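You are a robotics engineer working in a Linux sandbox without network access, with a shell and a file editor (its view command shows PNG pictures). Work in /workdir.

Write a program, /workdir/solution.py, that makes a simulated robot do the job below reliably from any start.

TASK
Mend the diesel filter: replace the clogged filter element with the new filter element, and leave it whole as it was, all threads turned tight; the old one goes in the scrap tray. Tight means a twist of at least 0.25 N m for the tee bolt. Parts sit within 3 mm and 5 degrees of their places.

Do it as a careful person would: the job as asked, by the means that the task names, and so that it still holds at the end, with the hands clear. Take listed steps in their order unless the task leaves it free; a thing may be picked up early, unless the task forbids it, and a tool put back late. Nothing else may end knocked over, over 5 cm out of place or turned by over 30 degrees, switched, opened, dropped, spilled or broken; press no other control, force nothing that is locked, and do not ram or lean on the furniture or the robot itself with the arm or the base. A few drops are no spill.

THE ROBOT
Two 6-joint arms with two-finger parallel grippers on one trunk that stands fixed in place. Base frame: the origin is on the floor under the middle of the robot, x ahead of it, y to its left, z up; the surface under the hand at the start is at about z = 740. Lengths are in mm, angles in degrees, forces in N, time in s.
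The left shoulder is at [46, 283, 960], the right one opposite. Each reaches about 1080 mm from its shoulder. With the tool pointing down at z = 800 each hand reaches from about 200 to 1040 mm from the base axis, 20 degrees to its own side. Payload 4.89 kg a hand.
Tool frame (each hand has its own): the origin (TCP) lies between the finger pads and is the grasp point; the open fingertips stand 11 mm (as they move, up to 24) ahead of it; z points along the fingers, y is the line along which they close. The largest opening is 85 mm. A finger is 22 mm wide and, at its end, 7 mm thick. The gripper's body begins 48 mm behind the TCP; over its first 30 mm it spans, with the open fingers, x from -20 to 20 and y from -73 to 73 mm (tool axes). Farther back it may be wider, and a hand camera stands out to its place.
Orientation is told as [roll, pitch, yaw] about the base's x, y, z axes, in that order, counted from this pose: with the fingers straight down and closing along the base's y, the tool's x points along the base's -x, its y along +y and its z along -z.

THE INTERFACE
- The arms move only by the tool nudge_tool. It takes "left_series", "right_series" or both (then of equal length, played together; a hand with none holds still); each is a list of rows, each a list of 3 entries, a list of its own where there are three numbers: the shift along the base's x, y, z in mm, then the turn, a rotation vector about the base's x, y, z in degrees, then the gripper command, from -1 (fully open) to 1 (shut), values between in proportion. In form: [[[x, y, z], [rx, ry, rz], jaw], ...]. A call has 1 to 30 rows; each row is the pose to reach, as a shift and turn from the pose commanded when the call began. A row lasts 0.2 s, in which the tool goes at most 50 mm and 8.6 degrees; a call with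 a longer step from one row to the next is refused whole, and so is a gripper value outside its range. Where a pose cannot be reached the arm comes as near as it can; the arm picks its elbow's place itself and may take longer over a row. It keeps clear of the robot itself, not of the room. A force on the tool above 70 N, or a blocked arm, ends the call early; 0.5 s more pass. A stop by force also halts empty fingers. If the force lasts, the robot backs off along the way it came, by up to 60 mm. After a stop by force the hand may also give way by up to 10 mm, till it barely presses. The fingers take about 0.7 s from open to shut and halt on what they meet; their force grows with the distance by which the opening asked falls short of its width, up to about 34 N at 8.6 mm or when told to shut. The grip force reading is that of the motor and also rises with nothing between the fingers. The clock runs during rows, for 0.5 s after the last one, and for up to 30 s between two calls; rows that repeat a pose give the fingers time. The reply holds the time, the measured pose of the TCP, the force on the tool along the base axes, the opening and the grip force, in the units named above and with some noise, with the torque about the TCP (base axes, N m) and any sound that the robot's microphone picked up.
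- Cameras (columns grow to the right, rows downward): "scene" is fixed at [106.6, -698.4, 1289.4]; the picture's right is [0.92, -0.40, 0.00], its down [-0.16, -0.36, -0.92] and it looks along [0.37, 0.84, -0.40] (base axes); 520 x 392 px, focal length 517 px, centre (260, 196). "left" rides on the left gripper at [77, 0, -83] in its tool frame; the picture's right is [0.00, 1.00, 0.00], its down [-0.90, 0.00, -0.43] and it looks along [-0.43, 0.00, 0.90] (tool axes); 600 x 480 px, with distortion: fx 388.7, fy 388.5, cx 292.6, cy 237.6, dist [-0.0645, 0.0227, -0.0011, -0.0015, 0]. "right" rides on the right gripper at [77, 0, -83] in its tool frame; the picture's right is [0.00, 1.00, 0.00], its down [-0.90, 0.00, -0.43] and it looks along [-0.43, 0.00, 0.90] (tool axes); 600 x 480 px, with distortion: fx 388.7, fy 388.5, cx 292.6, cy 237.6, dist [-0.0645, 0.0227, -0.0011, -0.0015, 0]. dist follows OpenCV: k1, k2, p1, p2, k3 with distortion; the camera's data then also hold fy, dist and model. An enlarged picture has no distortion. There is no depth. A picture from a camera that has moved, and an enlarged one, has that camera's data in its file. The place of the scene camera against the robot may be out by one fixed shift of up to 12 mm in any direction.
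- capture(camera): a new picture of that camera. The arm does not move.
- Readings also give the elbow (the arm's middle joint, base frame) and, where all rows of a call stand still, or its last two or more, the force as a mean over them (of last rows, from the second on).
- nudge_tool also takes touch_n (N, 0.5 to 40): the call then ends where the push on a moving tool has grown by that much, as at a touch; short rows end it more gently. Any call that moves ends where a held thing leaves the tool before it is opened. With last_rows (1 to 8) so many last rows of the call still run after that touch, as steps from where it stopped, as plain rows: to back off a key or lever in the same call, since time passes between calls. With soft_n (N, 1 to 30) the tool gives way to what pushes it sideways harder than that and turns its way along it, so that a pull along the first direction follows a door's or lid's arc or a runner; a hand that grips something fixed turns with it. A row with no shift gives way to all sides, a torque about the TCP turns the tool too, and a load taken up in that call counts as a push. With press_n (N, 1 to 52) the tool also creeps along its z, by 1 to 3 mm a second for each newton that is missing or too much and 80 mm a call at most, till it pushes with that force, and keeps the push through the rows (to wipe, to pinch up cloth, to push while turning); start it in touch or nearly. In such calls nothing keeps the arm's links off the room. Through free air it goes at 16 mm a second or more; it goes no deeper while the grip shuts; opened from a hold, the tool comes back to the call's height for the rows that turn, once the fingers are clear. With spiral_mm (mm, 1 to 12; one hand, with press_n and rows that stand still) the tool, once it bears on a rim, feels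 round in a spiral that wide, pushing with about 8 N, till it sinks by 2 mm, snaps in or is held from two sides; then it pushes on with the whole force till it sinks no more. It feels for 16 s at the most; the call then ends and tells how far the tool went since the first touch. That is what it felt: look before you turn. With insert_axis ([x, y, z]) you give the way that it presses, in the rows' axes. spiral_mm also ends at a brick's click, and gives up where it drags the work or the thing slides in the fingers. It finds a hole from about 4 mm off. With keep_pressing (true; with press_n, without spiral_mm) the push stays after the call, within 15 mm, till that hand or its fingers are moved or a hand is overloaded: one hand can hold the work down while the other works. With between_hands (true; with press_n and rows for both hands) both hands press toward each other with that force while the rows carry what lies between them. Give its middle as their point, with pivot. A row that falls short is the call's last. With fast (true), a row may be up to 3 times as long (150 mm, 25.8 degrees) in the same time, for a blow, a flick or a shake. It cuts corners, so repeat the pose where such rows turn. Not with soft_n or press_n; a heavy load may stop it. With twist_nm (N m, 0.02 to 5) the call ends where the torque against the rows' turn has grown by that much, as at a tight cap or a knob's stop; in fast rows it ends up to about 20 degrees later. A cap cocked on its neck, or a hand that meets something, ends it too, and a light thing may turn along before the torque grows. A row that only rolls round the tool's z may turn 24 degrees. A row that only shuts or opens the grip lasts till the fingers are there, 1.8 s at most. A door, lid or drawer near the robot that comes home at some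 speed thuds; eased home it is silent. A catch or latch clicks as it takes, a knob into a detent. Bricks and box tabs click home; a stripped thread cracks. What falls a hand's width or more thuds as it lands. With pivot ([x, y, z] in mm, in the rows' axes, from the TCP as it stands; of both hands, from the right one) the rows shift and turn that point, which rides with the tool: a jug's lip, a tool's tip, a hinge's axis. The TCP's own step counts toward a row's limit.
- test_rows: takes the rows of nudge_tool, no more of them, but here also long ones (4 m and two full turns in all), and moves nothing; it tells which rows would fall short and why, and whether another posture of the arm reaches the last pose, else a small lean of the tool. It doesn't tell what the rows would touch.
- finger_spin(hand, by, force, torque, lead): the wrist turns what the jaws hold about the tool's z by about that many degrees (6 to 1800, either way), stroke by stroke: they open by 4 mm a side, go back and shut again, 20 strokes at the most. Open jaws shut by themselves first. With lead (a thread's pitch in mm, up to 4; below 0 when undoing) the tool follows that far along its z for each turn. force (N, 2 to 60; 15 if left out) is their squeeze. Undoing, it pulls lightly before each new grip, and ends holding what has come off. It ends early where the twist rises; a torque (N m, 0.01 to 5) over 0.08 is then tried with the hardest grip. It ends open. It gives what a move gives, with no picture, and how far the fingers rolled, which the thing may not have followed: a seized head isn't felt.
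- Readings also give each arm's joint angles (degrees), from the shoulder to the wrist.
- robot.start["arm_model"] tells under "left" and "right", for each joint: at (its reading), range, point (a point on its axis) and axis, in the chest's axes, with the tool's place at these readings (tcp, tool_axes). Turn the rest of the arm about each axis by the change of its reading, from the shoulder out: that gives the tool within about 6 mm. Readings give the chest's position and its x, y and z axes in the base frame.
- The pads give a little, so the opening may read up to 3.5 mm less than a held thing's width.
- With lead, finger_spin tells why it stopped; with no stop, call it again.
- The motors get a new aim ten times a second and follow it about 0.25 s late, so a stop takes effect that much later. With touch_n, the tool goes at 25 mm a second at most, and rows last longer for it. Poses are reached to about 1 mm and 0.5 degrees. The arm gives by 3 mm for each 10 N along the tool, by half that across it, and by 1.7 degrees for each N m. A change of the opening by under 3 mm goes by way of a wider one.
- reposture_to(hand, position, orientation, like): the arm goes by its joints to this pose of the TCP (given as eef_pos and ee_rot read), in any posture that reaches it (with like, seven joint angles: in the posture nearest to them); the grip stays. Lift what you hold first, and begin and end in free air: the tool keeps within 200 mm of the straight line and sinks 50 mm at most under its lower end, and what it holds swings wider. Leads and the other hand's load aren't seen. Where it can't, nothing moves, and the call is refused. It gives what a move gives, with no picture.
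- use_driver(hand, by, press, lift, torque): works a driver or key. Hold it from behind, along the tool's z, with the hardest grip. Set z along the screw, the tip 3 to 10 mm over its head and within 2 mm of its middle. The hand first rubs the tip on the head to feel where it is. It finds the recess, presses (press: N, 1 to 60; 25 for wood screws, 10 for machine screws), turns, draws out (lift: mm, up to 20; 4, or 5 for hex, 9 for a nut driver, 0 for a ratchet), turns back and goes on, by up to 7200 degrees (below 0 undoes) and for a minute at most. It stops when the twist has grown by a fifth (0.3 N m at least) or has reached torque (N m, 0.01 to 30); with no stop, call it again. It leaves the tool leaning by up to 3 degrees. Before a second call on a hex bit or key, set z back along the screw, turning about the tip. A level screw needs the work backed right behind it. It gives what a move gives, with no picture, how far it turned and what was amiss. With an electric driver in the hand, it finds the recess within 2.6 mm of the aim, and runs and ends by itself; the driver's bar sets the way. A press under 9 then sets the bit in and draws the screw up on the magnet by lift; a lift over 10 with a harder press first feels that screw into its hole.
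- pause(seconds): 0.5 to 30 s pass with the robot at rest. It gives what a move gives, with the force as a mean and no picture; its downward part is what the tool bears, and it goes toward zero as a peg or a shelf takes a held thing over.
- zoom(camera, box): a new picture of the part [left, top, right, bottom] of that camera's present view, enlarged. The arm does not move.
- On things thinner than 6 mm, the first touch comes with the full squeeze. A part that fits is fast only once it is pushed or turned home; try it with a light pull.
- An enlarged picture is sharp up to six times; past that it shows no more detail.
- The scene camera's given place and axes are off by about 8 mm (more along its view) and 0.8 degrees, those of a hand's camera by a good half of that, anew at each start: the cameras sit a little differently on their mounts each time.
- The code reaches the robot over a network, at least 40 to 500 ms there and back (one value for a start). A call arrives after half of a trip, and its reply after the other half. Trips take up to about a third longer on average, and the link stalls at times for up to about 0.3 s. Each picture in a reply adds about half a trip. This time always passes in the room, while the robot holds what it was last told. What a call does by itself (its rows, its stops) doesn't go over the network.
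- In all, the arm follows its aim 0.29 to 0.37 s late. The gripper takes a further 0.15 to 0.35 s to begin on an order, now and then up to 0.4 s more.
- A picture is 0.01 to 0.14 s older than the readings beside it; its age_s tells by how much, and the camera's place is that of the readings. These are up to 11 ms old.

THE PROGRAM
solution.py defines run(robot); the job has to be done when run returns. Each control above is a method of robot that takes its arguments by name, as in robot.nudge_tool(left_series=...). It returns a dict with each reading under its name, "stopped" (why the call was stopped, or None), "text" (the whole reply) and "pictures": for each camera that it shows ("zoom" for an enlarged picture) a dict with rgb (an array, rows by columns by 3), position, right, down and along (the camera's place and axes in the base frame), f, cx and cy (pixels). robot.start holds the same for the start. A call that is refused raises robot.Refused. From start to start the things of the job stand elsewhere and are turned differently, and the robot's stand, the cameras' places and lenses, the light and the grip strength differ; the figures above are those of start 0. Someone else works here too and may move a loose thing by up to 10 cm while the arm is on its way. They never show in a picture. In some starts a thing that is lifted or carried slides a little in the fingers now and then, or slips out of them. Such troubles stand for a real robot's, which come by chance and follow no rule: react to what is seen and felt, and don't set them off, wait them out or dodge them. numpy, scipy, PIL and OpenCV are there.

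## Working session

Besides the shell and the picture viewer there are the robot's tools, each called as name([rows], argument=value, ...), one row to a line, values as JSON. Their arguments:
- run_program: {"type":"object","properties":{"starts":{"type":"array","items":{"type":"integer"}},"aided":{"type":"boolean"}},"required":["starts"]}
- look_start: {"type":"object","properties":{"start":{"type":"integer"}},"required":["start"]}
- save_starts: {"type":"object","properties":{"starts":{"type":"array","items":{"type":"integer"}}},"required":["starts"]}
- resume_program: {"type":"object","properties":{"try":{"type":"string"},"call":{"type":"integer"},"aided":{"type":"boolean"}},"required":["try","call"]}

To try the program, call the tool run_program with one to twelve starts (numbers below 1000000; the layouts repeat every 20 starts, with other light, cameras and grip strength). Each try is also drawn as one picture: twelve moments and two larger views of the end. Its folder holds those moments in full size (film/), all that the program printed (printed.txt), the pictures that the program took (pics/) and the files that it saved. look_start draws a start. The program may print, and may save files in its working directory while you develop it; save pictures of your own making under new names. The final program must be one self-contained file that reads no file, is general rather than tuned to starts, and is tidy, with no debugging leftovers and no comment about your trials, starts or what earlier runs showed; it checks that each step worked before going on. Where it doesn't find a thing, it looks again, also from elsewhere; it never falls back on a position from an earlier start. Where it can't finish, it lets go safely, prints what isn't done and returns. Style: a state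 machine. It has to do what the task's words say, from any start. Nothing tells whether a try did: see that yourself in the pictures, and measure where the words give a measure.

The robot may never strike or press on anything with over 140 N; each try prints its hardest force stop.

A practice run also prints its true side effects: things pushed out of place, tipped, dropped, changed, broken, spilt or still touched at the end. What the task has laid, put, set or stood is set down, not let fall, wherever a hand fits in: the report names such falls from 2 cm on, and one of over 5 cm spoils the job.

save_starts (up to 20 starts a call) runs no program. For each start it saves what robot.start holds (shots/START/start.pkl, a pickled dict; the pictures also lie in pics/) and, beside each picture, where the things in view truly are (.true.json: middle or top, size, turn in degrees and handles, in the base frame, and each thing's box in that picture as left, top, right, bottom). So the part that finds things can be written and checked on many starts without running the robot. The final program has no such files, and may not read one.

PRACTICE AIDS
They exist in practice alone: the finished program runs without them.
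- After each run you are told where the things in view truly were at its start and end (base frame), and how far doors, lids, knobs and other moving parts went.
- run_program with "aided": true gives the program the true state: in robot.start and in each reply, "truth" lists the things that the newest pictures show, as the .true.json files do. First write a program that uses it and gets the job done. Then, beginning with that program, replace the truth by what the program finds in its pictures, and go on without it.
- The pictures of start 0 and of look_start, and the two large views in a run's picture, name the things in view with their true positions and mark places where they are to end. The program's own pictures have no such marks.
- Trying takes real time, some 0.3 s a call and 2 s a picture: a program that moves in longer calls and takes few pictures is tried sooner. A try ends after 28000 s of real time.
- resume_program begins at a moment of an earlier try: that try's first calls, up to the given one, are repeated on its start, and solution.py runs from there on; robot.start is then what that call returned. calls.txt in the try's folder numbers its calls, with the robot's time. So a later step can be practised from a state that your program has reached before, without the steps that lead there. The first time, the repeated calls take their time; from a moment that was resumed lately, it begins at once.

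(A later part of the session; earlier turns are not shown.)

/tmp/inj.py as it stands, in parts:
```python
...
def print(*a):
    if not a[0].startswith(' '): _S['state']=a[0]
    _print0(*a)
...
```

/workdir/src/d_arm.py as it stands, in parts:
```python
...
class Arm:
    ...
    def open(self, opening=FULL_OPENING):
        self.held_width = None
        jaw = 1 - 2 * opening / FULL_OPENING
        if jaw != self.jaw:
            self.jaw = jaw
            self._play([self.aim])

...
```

View /workdir/runs/038_start2010/film.png

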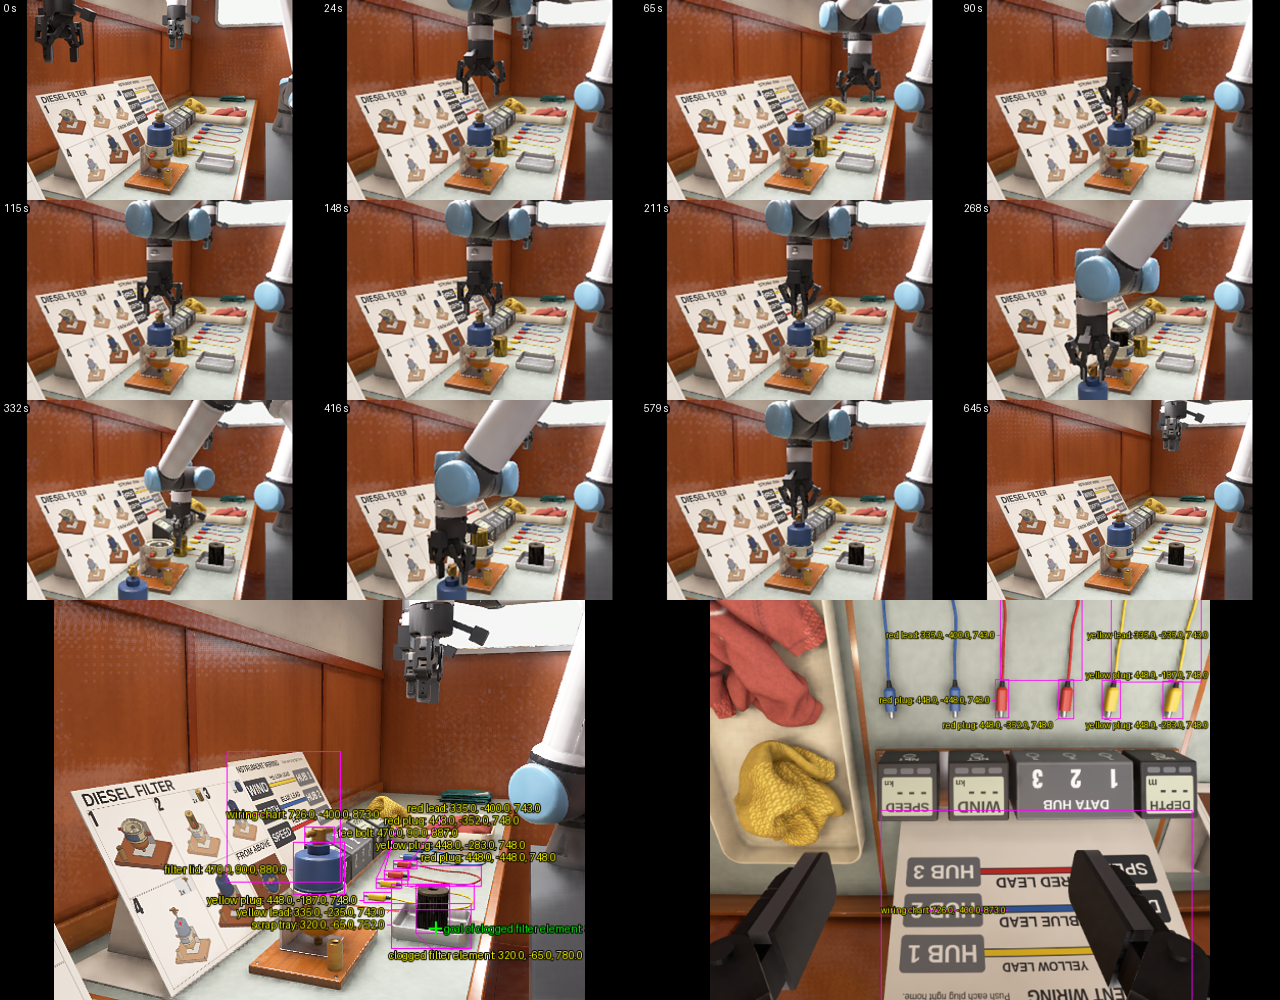

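View /workdir/runs/038_start2018/film.png

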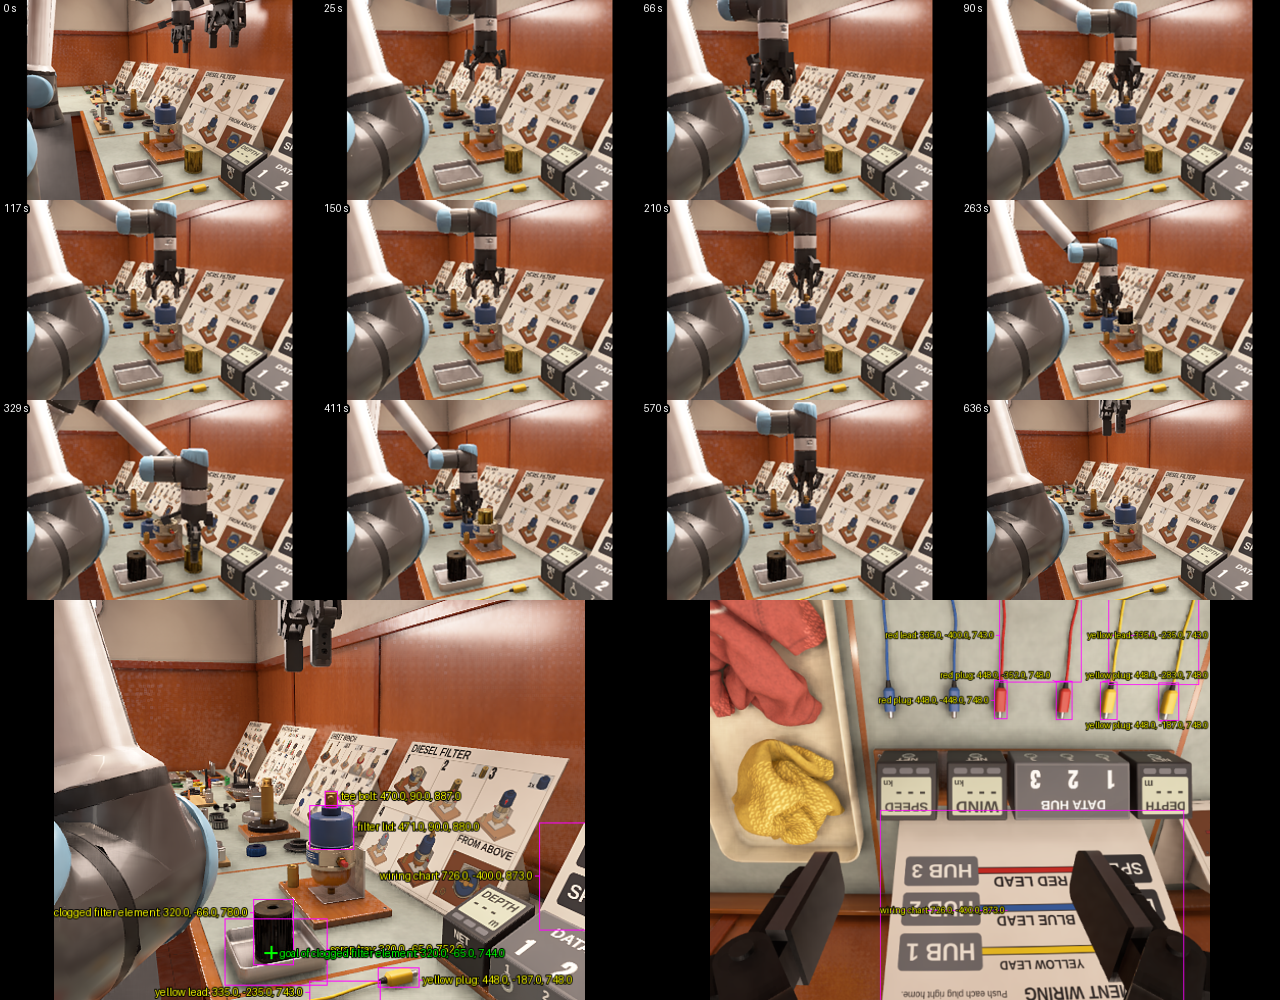

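```bash
cd /workdir; ls runs/038_start2012 runs/038_start2012/pics | head -90; tail -5 runs/038_start2012/calls.txt
```

```text
runs/038_start2012:
calls.txt
film
film.png
pics
printed.txt
solution.py

runs/038_start2012/pics:
000_left.json
000_left.png
000_right.json
000_right.png
000_scene.json
000_scene.png
002_scene.json
002_scene.png
005_left.json
005_left.png
009_left.json
009_left.png
013_left.json
013_left.png
016_left.json
016_left.png
020_left.json
020_left.png
024_left.json
024_left.png
029_left.json
029_left.png
032_left.json
032_left.png
036_left.json
036_left.png
040_left.json
040_left.png
044_left.json
044_left.png
048_left.json
048_left.png
053_left.json
053_left.png
127_left.json
127_left.png
131_left.json
131_left.png
135_left.json
135_left.png
143_left.json
143_left.png
149_left.json
149_left.png
154_left.json
154_left.png
158_left.json
158_left.png
165_left.json
165_left.png
166_left.json
166_left.png
171_left.json
171_left.png
175_left.json
175_left.png
178_left.json
178_left.png
185_left.json
185_left.png
191_left.json
191_left.png
196_left.json
196_left.png
200_left.json
200_left.png
206_left.json
206_left.png
212_left.json
212_left.png
279_left.json
279_left.png
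282_left.json
282_left.png
286_left.json
286_left.png
289_left.json
289_left.png
292_left.json
292_left.png
296_left.json
251 646.2 s test_rows
252 649.0 s nudge_tool
253 649.6 s capture
254 654.0 s nudge_tool
255 655.8 s nudge_tool
```

```bash
cd /workdir; cat > /tmp/m.py <<'E'
import glob,sys
from PIL import Image,ImageDraw
runs=sorted(glob.glob(sys.argv[1]))
W,H=300,240
im=Image.new('RGB',(W*6,H*4))
for i,r in enumerate(runs):
    p=sorted(glob.glob(r+'/pics/*_left.png'))
    n=[int(x.split('/')[-1][:3]) for x in p]
    gaps=[k for k in range(len(n)-1) if n[k+1]-n[k]>40]
    k=gaps[-1]
    txt=open(r+'/printed.txt').read()
    back=4 if txt.count('put lid on')==1 else 9
    for j,f in enumerate((p[k-back],p[k+2])):
        t=Image.open(f).resize((W,H)); ImageDraw.Draw(t).text((4,4),r[-4:]+' '+f.split('/')[-1][:3],fill=(255,0,255))
        im.paste(t,((i%3*2+j)*W,i//3*H))
im.save(sys.argv[2])
E
python /tmp/m.py 'runs/038_*' view/check_038.png
```

```text
(no output)
```

View /workdir/view/check_038.png

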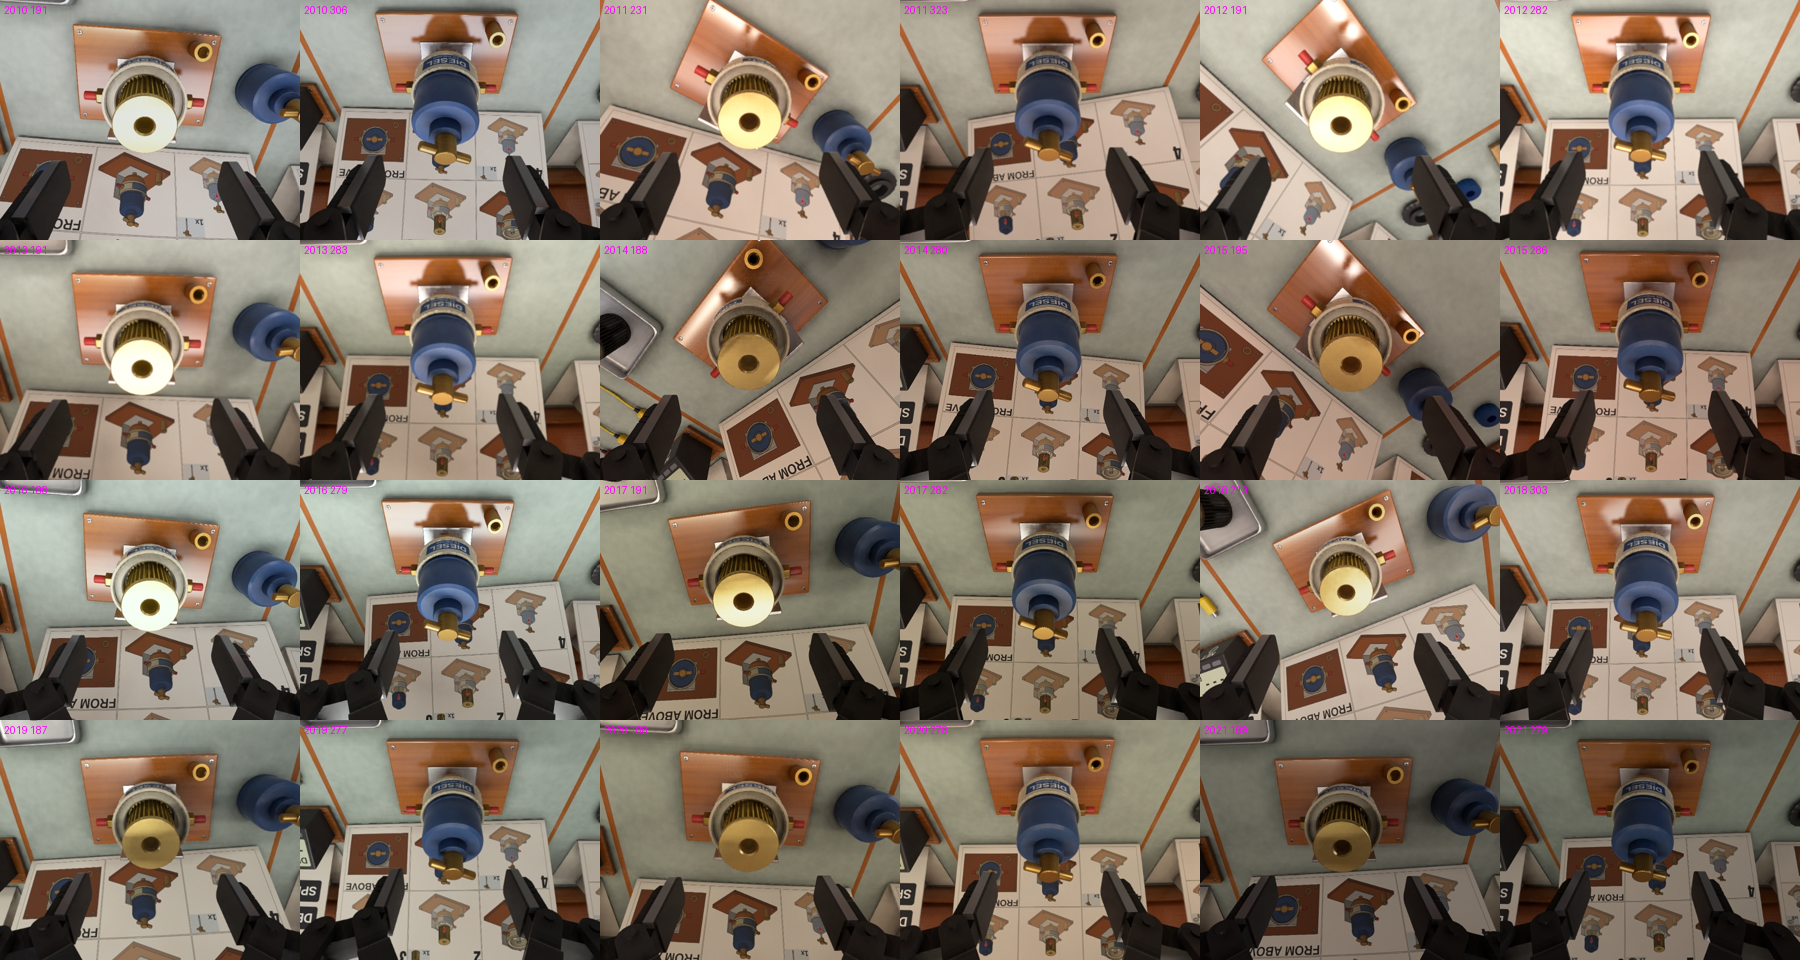

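run_program(starts=[2022,2023,2024,2025,2026,2027,2028,2029,31402,57763,88006,412349], aided=false)

```text
start 2022: the program ran to its end; ended at 602 s after 255 calls; force stops 0; side effects: none; picture: runs/039_start2022/film.png
truly, at the start (base frame, mm): new filter element middle [443.0, -74.0, 776.0], turned 107.0 degrees; filter lid middle [470.0, 90.0, 880.0], turned -90.0 degrees; tee bolt middle [470.0, 90.0, 887.0], turned -90.0 degrees; scrap tray top [320.0, -65.0, 744.0], turned -90.0 degrees; yellow plug middle [448.0, -187.0, 748.0], turned -90.0 degrees; yellow plug middle [448.0, -283.0, 748.0], turned -90.0 degrees; leaflet middle [695.0, 134.0, 873.0], turned -82.0 degrees; wiring chart middle [726.0, -400.0, 873.0], turned -90.0 degrees; red plug middle [448.0, -352.0, 748.0], turned -90.0 degrees; yellow lead middle [335.0, -235.0, 743.0]; scrap tray middle [320.0, -65.0, 752.0], turned -90.0 degrees
truly, at the end (base frame, mm): filter lid middle [470.0, 90.0, 880.0], turned -91.0 degrees; tee bolt middle [470.0, 90.0, 887.0], turned 64.0 degrees; clogged filter element middle [320.0, -65.0, 780.0], turned -90.0 degrees; scrap tray top [320.0, -65.0, 744.0], turned -90.0 degrees; scrap tray middle [320.0, -65.0, 752.0], turned -90.0 degrees; yellow plug middle [448.0, -187.0, 748.0], turned -90.0 degrees; yellow lead middle [335.0, -235.0, 743.0]; red plug middle [448.0, -448.0, 748.0], turned -90.0 degrees; yellow plug middle [448.0, -283.0, 748.0], turned -90.0 degrees; red plug middle [448.0, -352.0, 748.0], turned -90.0 degrees; wiring chart middle [726.0, -400.0, 873.0], turned -90.0 degrees; red lead middle [335.0, -400.0, 743.0]
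make room
find filter
survey
unscrew bolt
set lid aside
scrap clogged element
fit new element
put lid on
tighten bolt
  it holds a twist of 0.74 N m
inspect
survey
withdraw
Done: the filter is mended.

start 2023: the program ran to its end; ended at 672 s after 256 calls; force stops 0; side effects: none; picture: runs/039_start2023/film.png
truly, at the start (base frame, mm): new filter element middle [668.0, 41.0, 776.0], turned -158.0 degrees; filter lid middle [570.0, 90.0, 880.0], turned -90.0 degrees; tee bolt middle [570.0, 90.0, 887.0], turned -90.0 degrees; scrap tray top [420.0, -65.0, 744.0], turned -90.0 degrees; feeder arm middle [409.0, 383.0, 773.0], turned -70.0 degrees; drive shaft middle [405.0, 468.0, 802.0], turned -90.0 degrees; yellow plug middle [548.0, -187.0, 748.0], turned -90.0 degrees; yellow plug middle [548.0, -283.0, 748.0], turned -90.0 degrees
truly, at the end (base frame, mm): filter lid middle [570.0, 90.0, 880.0], turned -90.0 degrees; tee bolt middle [570.0, 90.0, 887.0], turned 60.0 degrees; clogged filter element middle [420.0, -65.0, 780.0], turned -97.0 degrees; scrap tray top [420.0, -65.0, 744.0], turned -90.0 degrees; scrap tray middle [420.0, -65.0, 752.0], turned -90.0 degrees; yellow plug middle [548.0, -187.0, 748.0], turned -90.0 degrees; yellow lead middle [435.0, -235.0, 743.0]; red plug middle [548.0, -448.0, 748.0], turned -90.0 degrees; yellow plug middle [548.0, -283.0, 748.0], turned -90.0 degrees; red lead middle [435.0, -400.0, 743.0]
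make room
find filter
survey
unscrew bolt
set lid aside
scrap clogged element
fit new element
put lid on
tighten bolt
  it holds a twist of 0.64 N m
inspect
survey
withdraw
Done: the filter is mended.

start 2024: the program ran to its end; ended at 705 s after 287 calls; force stops 0; side effects: none; picture: runs/039_start2024/film.png
truly, at the start (base frame, mm): new filter element middle [460.0, -67.0, 776.0], turned -68.0 degrees; filter lid middle [470.0, 140.0, 880.0], turned -90.0 degrees; tee bolt middle [470.0, 140.0, 887.0], turned -90.0 degrees; scrap tray top [320.0, -15.0, 744.0], turned -90.0 degrees; leaflet middle [714.0, 645.0, 873.0], turned -90.0 degrees; jaw crown middle [525.0, 475.0, 750.0], turned -90.0 degrees; leaflet middle [693.0, 185.0, 873.0], turned -86.0 degrees; top nut middle [415.0, 475.0, 750.0], turned -90.0 degrees; yellow plug middle [448.0, -137.0, 748.0], turned -90.0 degrees
truly, at the end (base frame, mm): filter lid middle [470.0, 140.0, 880.0], turned -90.0 degrees; tee bolt middle [470.0, 140.0, 887.0], turned -120.0 degrees; clogged filter element middle [320.0, -15.0, 780.0], turned -90.0 degrees; scrap tray top [320.0, -15.0, 744.0], turned -90.0 degrees; scrap tray middle [320.0, -15.0, 752.0], turned -90.0 degrees; yellow plug middle [448.0, -137.0, 748.0], turned -90.0 degrees; yellow lead middle [335.0, -185.0, 743.0]; red plug middle [448.0, -398.0, 748.0], turned -90.0 degrees; yellow plug middle [448.0, -233.0, 748.0], turned -90.0 degrees
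make room
find filter
survey
unscrew bolt
set lid aside
  setback: something holds the lid back
recover
survey
unscrew bolt
set lid aside
scrap clogged element
fit new element
put lid on
tighten bolt
  it holds a twist of 0.66 N m
inspect
survey
withdraw
Done: the filter is mended.

start 2025: the program ran to its end; ended at 558 s after 253 calls; force stops 0; side effects: none; picture: runs/039_start2025/film.png
truly, at the start (base frame, mm): new filter element middle [559.0, -9.0, 776.0], turned -33.0 degrees; filter lid middle [570.0, 190.0, 880.0], turned -90.0 degrees; tee bolt middle [570.0, 190.0, 887.0], turned -90.0 degrees; scrap tray top [420.0, 35.0, 744.0], turned -90.0 degrees; yellow plug middle [548.0, -87.0, 748.0], turned -90.0 degrees; yellow plug middle [549.0, -183.0, 748.0], turned -90.0 degrees; red plug middle [549.0, -252.0, 748.0], turned -90.0 degrees; yellow lead middle [435.0, -135.0, 743.0]; red lead middle [435.0, -300.0, 743.0]; scrap tray middle [420.0, 35.0, 752.0], turned -90.0 degrees; red plug middle [549.0, -348.0, 748.0], turned -90.0 degrees; drive shaft middle [405.0, 568.0, 802.0], turned -90.0 degrees; jaw crown middle [625.0, 525.0, 750.0], turned -90.0 degrees; wiring chart middle [826.0, -300.0, 873.0], turned -90.0 degrees; top nut middle [515.0, 525.0, 750.0], turned -90.0 degrees; feeder arm middle [409.0, 483.0, 773.0], turned -70.0 degrees
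truly, at the end (base frame, mm): filter lid middle [570.0, 191.0, 880.0], turned -90.0 degrees; tee bolt middle [570.0, 190.0, 887.0], turned 59.0 degrees; clogged filter element middle [420.0, 36.0, 780.0], turned -95.0 degrees; scrap tray top [420.0, 35.0, 744.0], turned -90.0 degrees; scrap tray middle [420.0, 35.0, 752.0], turned -90.0 degrees; yellow plug middle [548.0, -87.0, 748.0], turned -90.0 degrees; yellow lead middle [435.0, -135.0, 743.0]; yellow plug middle [549.0, -183.0, 748.0], turned -90.0 degrees
make room
find filter
survey
unscrew bolt
set lid aside
scrap clogged element
fit new element
put lid on
tighten bolt
  it holds a twist of 0.62 N m
inspect
survey
withdraw
Done: the filter is mended.

start 2026: the program ran to its end; ended at 632 s after 276 calls; force stops 0; side effects: none; picture: runs/039_start2026/film.png
truly, at the start (base frame, mm): new filter element middle [566.0, -58.0, 776.0], turned 137.0 degrees; filter lid middle [570.0, 140.0, 880.0], turned -90.0 degrees; tee bolt middle [570.0, 140.0, 887.0], turned -90.0 degrees; scrap tray top [420.0, -15.0, 744.0], turned -90.0 degrees; feeder arm middle [409.0, 433.0, 773.0], turned -70.0 degrees; scrap tray middle [420.0, -15.0, 752.0], turned -90.0 degrees; drive shaft middle [405.0, 518.0, 802.0], turned -90.0 degrees
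truly, at the end (base frame, mm): filter lid middle [570.0, 139.0, 880.0], turned -90.0 degrees; tee bolt middle [570.0, 140.0, 887.0], turned 61.0 degrees; clogged filter element middle [419.0, -15.0, 780.0], turned -90.0 degrees; scrap tray top [420.0, -15.0, 744.0], turned -90.0 degrees; scrap tray middle [420.0, -15.0, 752.0], turned -90.0 degrees; yellow plug middle [548.0, -137.0, 748.0], turned -90.0 degrees; yellow lead middle [435.0, -185.0, 743.0]; yellow plug middle [548.0, -233.0, 748.0], turned -90.0 degrees; red plug middle [548.0, -398.0, 748.0], turned -90.0 degrees
make room
find filter
survey
unscrew bolt
set lid aside
scrap clogged element
fit new element
  setback: the new element is no longer where it was
recover
survey
fit new element
put lid on
tighten bolt
  it holds a twist of 0.62 N m
inspect
survey
withdraw
Done: the filter is mended.

start 2027: the program ran to its end; ended at 598 s after 254 calls; force stops 0; side effects: none; picture: runs/039_start2027/film.png
truly, at the start (base frame, mm): new filter element middle [554.0, -19.0, 776.0], turned 152.0 degrees; filter lid middle [520.0, 140.0, 880.0], turned -90.0 degrees; tee bolt middle [520.0, 140.0, 887.0], turned -90.0 degrees; scrap tray top [370.0, -15.0, 744.0], turned -90.0 degrees; yellow plug middle [498.0, -137.0, 748.0], turned -90.0 degrees; leaflet middle [728.0, 156.0, 873.0], turned -94.0 degrees; yellow lead middle [385.0, -185.0, 743.0]; feeder arm middle [359.0, 433.0, 773.0], turned -70.0 degrees; yellow plug middle [498.0, -233.0, 748.0], turned -90.0 degrees; scrap tray middle [370.0, -15.0, 752.0], turned -90.0 degrees; jaw crown middle [575.0, 475.0, 750.0], turned -90.0 degrees; top nut middle [465.0, 475.0, 750.0], turned -90.0 degrees; drive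 shaft middle [355.0, 518.0, 802.0], turned -90.0 degrees
truly, at the end (base frame, mm): filter lid middle [520.0, 140.0, 880.0], turned -90.0 degrees; tee bolt middle [520.0, 140.0, 887.0], turned 59.0 degrees; clogged filter element middle [371.0, -14.0, 780.0], turned -90.0 degrees; scrap tray top [370.0, -15.0, 744.0], turned -90.0 degrees; scrap tray middle [370.0, -15.0, 752.0], turned -90.0 degrees; yellow plug middle [498.0, -137.0, 748.0], turned -90.0 degrees; yellow lead middle [385.0, -185.0, 743.0]; yellow plug middle [498.0, -233.0, 748.0], turned -90.0 degrees; red plug middle [498.0, -398.0, 748.0], turned -90.0 degrees
make room
find filter
survey
unscrew bolt
set lid aside
scrap clogged element
fit new element
put lid on
tighten bolt
  it holds a twist of 0.61 N m
inspect
survey
withdraw
Done: the filter is mended.

start 2028: the program ran to its end; ended at 699 s after 289 calls; force stops 0; side effects: none; picture: runs/039_start2028/film.png
truly, at the start (base frame, mm): new filter element middle [512.0, -43.0, 776.0], turned 173.0 degrees; filter lid middle [520.0, 140.0, 880.0], turned -90.0 degrees; tee bolt middle [520.0, 140.0, 887.0], turned -90.0 degrees; scrap tray top [370.0, -15.0, 744.0], turned -90.0 degrees; yellow plug middle [498.0, -137.0, 748.0], turned -90.0 degrees; yellow plug middle [498.0, -233.0, 748.0], turned -90.0 degrees; feeder arm middle [359.0, 433.0, 773.0], turned -70.0 degrees; leaflet middle [750.0, 121.0, 873.0], turned -90.0 degrees; red plug middle [498.0, -302.0, 748.0], turned -90.0 degrees; jaw crown middle [575.0, 475.0, 750.0], turned -90.0 degrees; top nut middle [465.0, 475.0, 750.0], turned -90.0 degrees; yellow lead middle [385.0, -185.0, 743.0]
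truly, at the end (base frame, mm): filter lid middle [519.0, 141.0, 880.0], turned -90.0 degrees; tee bolt middle [520.0, 140.0, 887.0], turned -113.0 degrees; clogged filter element middle [370.0, -15.0, 780.0], turned -90.0 degrees; scrap tray middle [370.0, -15.0, 752.0], turned -90.0 degrees; yellow plug middle [498.0, -137.0, 748.0], turned -90.0 degrees; yellow lead middle [385.0, -185.0, 743.0]; yellow plug middle [498.0, -233.0, 748.0], turned -90.0 degrees; red plug middle [498.0, -398.0, 748.0], turned -90.0 degrees
make room
find filter
survey
unscrew bolt
set lid aside
  setback: something holds the lid back
recover
survey
unscrew bolt
set lid aside
scrap clogged element
fit new element
put lid on
tighten bolt
  it holds a twist of 0.62 N m
inspect
survey
withdraw
Done: the filter is mended.

start 2029: the program ran to its end; ended at 779 s after 328 calls; force stops 0; side effects: none; picture: runs/039_start2029/film.png
truly, at the start (base frame, mm): new filter element middle [540.0, -100.0, 776.0], turned -32.0 degrees; filter lid middle [470.0, 90.0, 880.0], turned -90.0 degrees; tee bolt middle [470.0, 90.0, 887.0], turned -90.0 degrees; scrap tray top [320.0, -65.0, 744.0], turned -90.0 degrees; yellow plug middle [448.0, -187.0, 748.0], turned -90.0 degrees; jaw crown middle [525.0, 425.0, 750.0], turned -90.0 degrees; leaflet middle [717.0, 125.0, 873.0], turned -93.0 degrees; leaflet middle [714.0, 595.0, 873.0], turned -90.0 degrees; yellow plug middle [448.0, -283.0, 748.0], turned -90.0 degrees; top nut middle [415.0, 425.0, 750.0], turned -90.0 degrees; wiring chart middle [726.0, -400.0, 873.0], turned -90.0 degrees; red plug middle [448.0, -352.0, 748.0], turned -90.0 degrees; yellow lead middle [335.0, -235.0, 743.0]; scrap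 tray middle [320.0, -65.0, 752.0], turned -90.0 degrees; feeder arm middle [309.0, 383.0, 773.0], turned -70.0 degrees; drive shaft middle [305.0, 468.0, 802.0], turned -90.0 degrees
truly, at the end (base frame, mm): filter lid middle [470.0, 90.0, 880.0], turned -89.0 degrees; tee bolt middle [470.0, 90.0, 887.0], turned -129.0 degrees; clogged filter element middle [320.0, -64.0, 780.0], turned -90.0 degrees; scrap tray middle [320.0, -65.0, 752.0], turned -90.0 degrees; yellow plug middle [448.0, -187.0, 748.0], turned -90.0 degrees; yellow lead middle [335.0, -235.0, 743.0]; red plug middle [448.0, -448.0, 748.0], turned -90.0 degrees; yellow plug middle [448.0, -283.0, 748.0], turned -90.0 degrees; red plug middle [448.0, -352.0, 748.0], turned -90.0 degrees; wiring chart middle [726.0, -400.0, 873.0], turned -90.0 degrees; red lead middle [335.0, -400.0, 743.0]
make room
find filter
survey
unscrew bolt
set lid aside
  setback: the part slipped out of the fingers
recover
survey
unscrew bolt
set lid aside
scrap clogged element
fit new element
  setback: the part slipped out of the fingers
recover
survey
fit new element
put lid on
  setback: the part slipped out of the fingers
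recover
survey
put lid on
tighten bolt
  it holds a twist of 0.68 N m
inspect
survey
withdraw
Done: the filter is mended.

start 31402: the program ran to its end; ended at 590 s after 253 calls; force stops 0; side effects: none; picture: runs/039_start31402/film.png
truly, at the start (base frame, mm): new filter element middle [443.0, -74.0, 776.0], turned 107.0 degrees; filter lid middle [470.0, 90.0, 880.0], turned -90.0 degrees; tee bolt middle [470.0, 90.0, 887.0], turned -90.0 degrees; scrap tray top [320.0, -65.0, 744.0], turned -90.0 degrees; leaflet middle [695.0, 134.0, 873.0], turned -82.0 degrees; jaw crown middle [525.0, 425.0, 750.0], turned -90.0 degrees; top nut middle [415.0, 425.0, 750.0], turned -90.0 degrees; feeder arm middle [309.0, 383.0, 773.0], turned -70.0 degrees; drive shaft middle [305.0, 468.0, 802.0], turned -90.0 degrees; yellow plug middle [448.0, -187.0, 748.0], turned -90.0 degrees; leaflet middle [714.0, 595.0, 873.0], turned -90.0 degrees
truly, at the end (base frame, mm): filter lid middle [470.0, 90.0, 880.0], turned -90.0 degrees; tee bolt middle [470.0, 90.0, 887.0], turned 61.0 degrees; clogged filter element middle [320.0, -65.0, 780.0], turned -90.0 degrees; scrap tray top [320.0, -65.0, 744.0], turned -90.0 degrees; scrap tray middle [320.0, -65.0, 752.0], turned -90.0 degrees; yellow plug middle [448.0, -187.0, 748.0], turned -90.0 degrees; yellow lead middle [335.0, -235.0, 743.0]; red plug middle [448.0, -448.0, 748.0], turned -90.0 degrees; yellow plug middle [448.0, -283.0, 748.0], turned -90.0 degrees; red plug middle [448.0, -352.0, 748.0], turned -90.0 degrees; wiring chart middle [726.0, -400.0, 873.0], turned -90.0 degrees; red lead middle [335.0, -400.0, 743.0]
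make room
find filter
survey
unscrew bolt
set lid aside
scrap clogged element
fit new element
put lid on
tighten bolt
  it holds a twist of 0.66 N m
inspect
survey
withdraw
Done: the filter is mended.

start 57763: the program ran to its end; ended at 631 s after 258 calls; force stops 0; side effects: none; picture: runs/039_start57763/film.png
truly, at the start (base frame, mm): new filter element middle [668.0, 41.0, 776.0], turned -158.0 degrees; filter lid middle [570.0, 90.0, 880.0], turned -90.0 degrees; tee bolt middle [570.0, 90.0, 887.0], turned -90.0 degrees; scrap tray top [420.0, -65.0, 744.0], turned -90.0 degrees; yellow plug middle [548.0, -187.0, 748.0], turned -90.0 degrees; yellow plug middle [548.0, -283.0, 748.0], turned -90.0 degrees; yellow lead middle [435.0, -235.0, 743.0]; red plug middle [548.0, -352.0, 748.0], turned -90.0 degrees; scrap tray middle [420.0, -65.0, 752.0], turned -90.0 degrees; feeder arm middle [409.0, 383.0, 773.0], turned -70.0 degrees; wiring chart middle [826.0, -400.0, 873.0], turned -90.0 degrees; leaflet middle [814.0, 90.0, 873.0], turned -90.0 degrees; drive shaft middle [405.0, 468.0, 802.0], turned -90.0 degrees; top nut middle [515.0, 425.0, 750.0], turned -90.0 degrees
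truly, at the end (base frame, mm): filter lid middle [570.0, 90.0, 880.0], turned -90.0 degrees; tee bolt middle [570.0, 90.0, 887.0], turned 64.0 degrees; clogged filter element middle [420.0, -66.0, 780.0], turned -90.0 degrees; scrap tray top [420.0, -65.0, 744.0], turned -90.0 degrees; scrap tray middle [420.0, -65.0, 752.0], turned -90.0 degrees; yellow plug middle [548.0, -187.0, 748.0], turned -90.0 degrees; yellow lead middle [435.0, -235.0, 743.0]; red plug middle [548.0, -448.0, 748.0], turned -90.0 degrees; yellow plug middle [548.0, -283.0, 748.0], turned -90.0 degrees; red lead middle [435.0, -400.0, 743.0]
make room
find filter
survey
unscrew bolt
set lid aside
scrap clogged element
fit new element
put lid on
tighten bolt
  it holds a twist of 0.72 N m
inspect
survey
withdraw
Done: the filter is mended.

start 88006: the program ran to its end; ended at 682 s after 252 calls; force stops 0; side effects: none; picture: runs/039_start88006/film.png
truly, at the start (base frame, mm): new filter element middle [566.0, -58.0, 776.0], turned 137.0 degrees; filter lid middle [570.0, 140.0, 880.0], turned -90.0 degrees; tee bolt middle [570.0, 140.0, 887.0], turned -90.0 degrees; scrap tray top [420.0, -15.0, 744.0], turned -90.0 degrees; jaw crown middle [625.0, 475.0, 750.0], turned -90.0 degrees; top nut middle [515.0, 475.0, 750.0], turned -90.0 degrees; feeder arm middle [409.0, 433.0, 773.0], turned -70.0 degrees; drive shaft middle [405.0, 518.0, 802.0], turned -90.0 degrees; leaflet middle [799.0, 146.0, 873.0], turned -95.0 degrees; parts block middle [405.0, 515.0, 763.0], turned -90.0 degrees; leaflet middle [814.0, 645.0, 873.0], turned -90.0 degrees; thrust washer middle [405.0, 590.0, 764.0], turned -90.0 degrees; yellow plug middle [548.0, -137.0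, 748.0], turned -90.0 degrees; yellow plug middle [548.0, -233.0, 748.0], turned -90.0 degrees; yellow lead middle [435.0, -185.0, 743.0]; red plug middle [548.0, -302.0, 748.0], turned -90.0 degrees
truly, at the end (base frame, mm): filter lid middle [571.0, 141.0, 880.0], turned -90.0 degrees; tee bolt middle [570.0, 140.0, 887.0], turned 62.0 degrees; clogged filter element middle [420.0, -15.0, 780.0], turned -90.0 degrees; scrap tray top [420.0, -15.0, 744.0], turned -90.0 degrees; scrap tray middle [420.0, -15.0, 752.0], turned -90.0 degrees; yellow plug middle [548.0, -137.0, 748.0], turned -90.0 degrees; yellow lead middle [435.0, -185.0, 743.0]; yellow plug middle [548.0, -233.0, 748.0], turned -90.0 degrees; red plug middle [548.0, -398.0, 748.0], turned -90.0 degrees
make room
find filter
survey
unscrew bolt
set lid aside
scrap clogged element
fit new element
put lid on
tighten bolt
  it holds a twist of 0.67 N m
inspect
survey
withdraw
Done: the filter is mended.

start 412349: the program ran to its end; ended at 632 s after 252 calls; force stops 0; side effects: none; picture: runs/039_start412349/film.png
truly, at the start (base frame, mm): new filter element middle [540.0, -100.0, 776.0], turned -32.0 degrees; filter lid middle [470.0, 90.0, 880.0], turned -90.0 degrees; tee bolt middle [470.0, 90.0, 887.0], turned -90.0 degrees; scrap tray top [320.0, -65.0, 744.0], turned -90.0 degrees; yellow plug middle [448.0, -187.0, 748.0], turned -90.0 degrees; wiring chart middle [726.0, -400.0, 873.0], turned -90.0 degrees; yellow plug middle [448.0, -283.0, 748.0], turned -90.0 degrees; leaflet middle [717.0, 125.0, 873.0], turned -93.0 degrees; red plug middle [448.0, -352.0, 748.0], turned -90.0 degrees; jaw crown middle [525.0, 425.0, 750.0], turned -90.0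 degrees; top nut middle [415.0, 425.0, 750.0], turned -90.0 degrees; yellow lead middle [335.0, -235.0, 743.0]; feeder arm middle [309.0, 383.0, 773.0], turned -70.0 degrees; drive shaft middle [305.0, 468.0, 802.0], turned -90.0 degrees; red plug middle [448.0, -448.0, 748.0], turned -90.0 degrees; scrap tray middle [320.0, -65.0, 752.0], turned -90.0 degrees
truly, at the end (base frame, mm): filter lid middle [471.0, 90.0, 880.0], turned -90.0 degrees; tee bolt middle [470.0, 90.0, 887.0], turned 70.0 degrees; clogged filter element middle [320.0, -65.0, 780.0], turned -90.0 degrees; scrap tray top [320.0, -65.0, 744.0], turned -90.0 degrees; scrap tray middle [320.0, -65.0, 752.0], turned -90.0 degrees; yellow plug middle [448.0, -187.0, 748.0], turned -90.0 degrees; yellow lead middle [335.0, -235.0, 743.0]; red plug middle [448.0, -448.0, 748.0], turned -90.0 degrees; yellow plug middle [448.0, -283.0, 748.0], turned -90.0 degrees; red plug middle [448.0, -352.0, 748.0], turned -90.0 degrees; wiring chart middle [726.0, -400.0, 873.0], turned -90.0 degrees; red lead middle [335.0, -400.0, 743.0]
make room
find filter
survey
unscrew bolt
set lid aside
scrap clogged element
fit new element
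put lid on
tighten bolt
  it holds a twist of 0.62 N m
inspect
survey
withdraw
Done: the filter is mended.
```

```bash
cd /workdir; python /tmp/m.py 'runs/039_*' view/check_039.png
cat > /tmp/m2.py <<'E'
import glob,sys
from PIL import Image,ImageDraw
W,H=240,192
rows=[]
for r,lo,hi in (('runs/039_start2026',20,40),('runs/039_start2026',165,205),('runs/039_start2029',120,290)):
    rows+=[(r,f) for f in sorted(glob.glob(r+'/pics/*_left.png')) if lo<int(f.split('/')[-1][:3])<hi]
im=Image.new('RGB',(W*8,H*((len(rows)+7)//8)))
for i,(r,f) in enumerate(rows):
    t=Image.open(f).resize((W,H)); ImageDraw.Draw(t).text((4,4),r[-4:]+' '+f.split('/')[-1][:3],fill=(255,0,255)); im.paste(t,(i%8*W,i//8*H))
im.save('view/check_039b.png'); print(im.size)
E
python /tmp/m2.py
```

```text
(1920, 1152)
```

View /workdir/view/check_039.png

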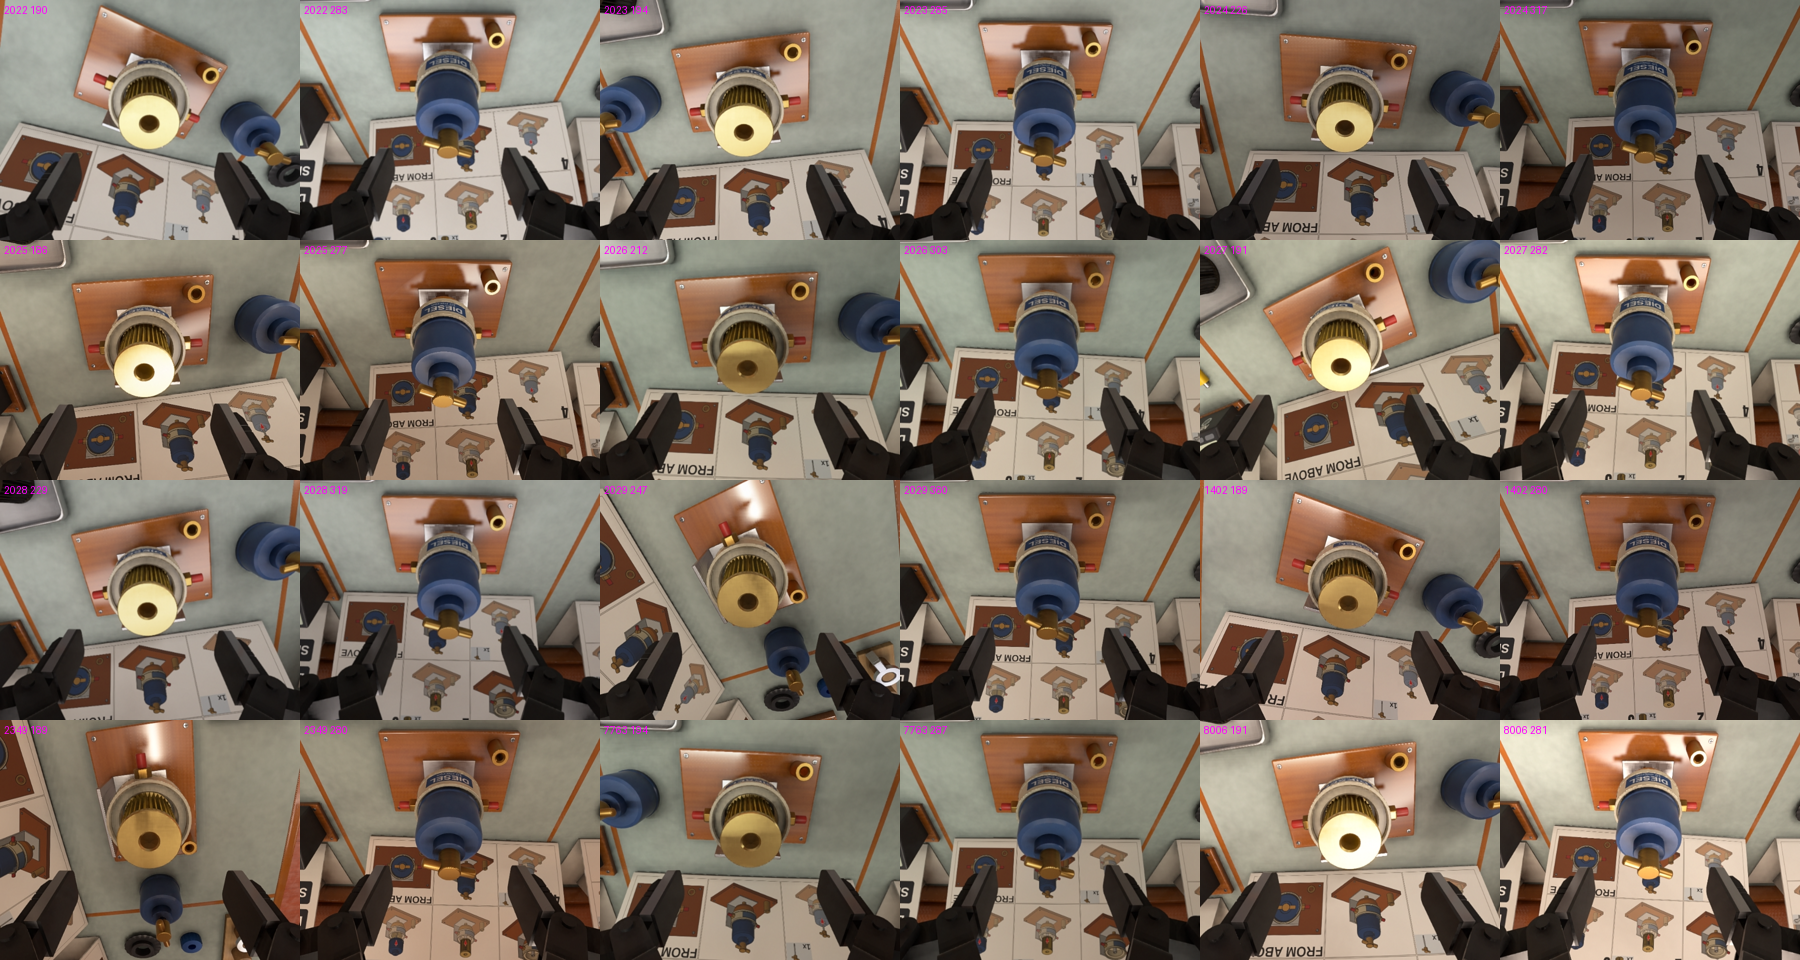

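View /workdir/view/check_039b.png

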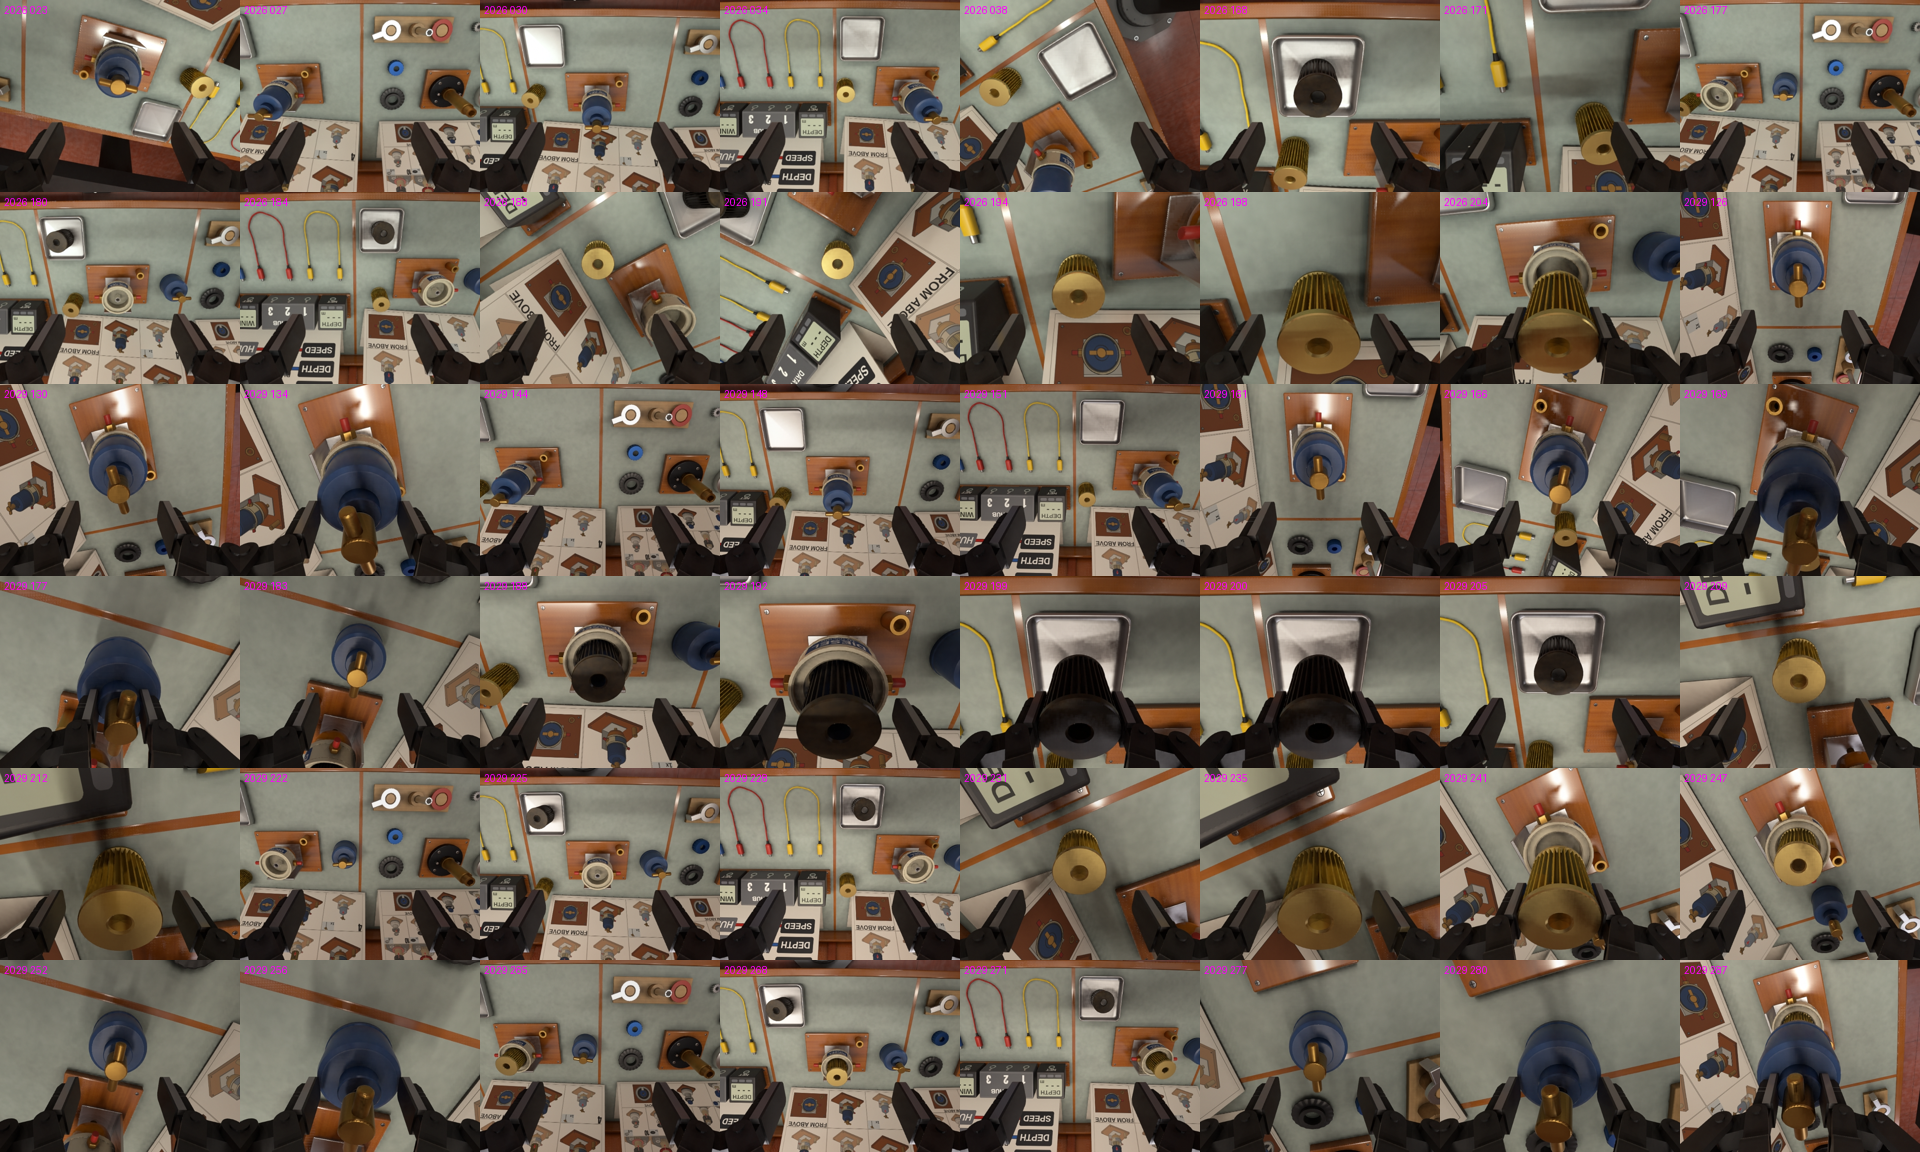

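```bash
cd /workdir; md5sum solution.py runs/038_start2010/solution.py runs/039_start2029/solution.py; cat runs/03[89]_*/printed.txt | grep -E "setback|Done|Not done" | sort | uniq -c; grep -l slipped runs/03[89]_*/printed.txt; cat runs/03[89]_*/printed.txt | grep twist | sort | sed -n '1p;$p'
```

```text
fc20c73bb7c9179c1e58ca17b2a7500a  solution.py
fc20c73bb7c9179c1e58ca17b2a7500a  runs/038_start2010/solution.py
fc20c73bb7c9179c1e58ca17b2a7500a  runs/039_start2029/solution.py
      3   setback: something holds the lid back
      1   setback: the new element is no longer where it was
      5   setback: the part slipped out of the fingers
     24 Done: the filter is mended.
runs/038_start2010/printed.txt
runs/038_start2018/printed.txt
runs/039_start2029/printed.txt
  it holds a twist of 0.60 N m
  it holds a twist of 0.75 N m
```

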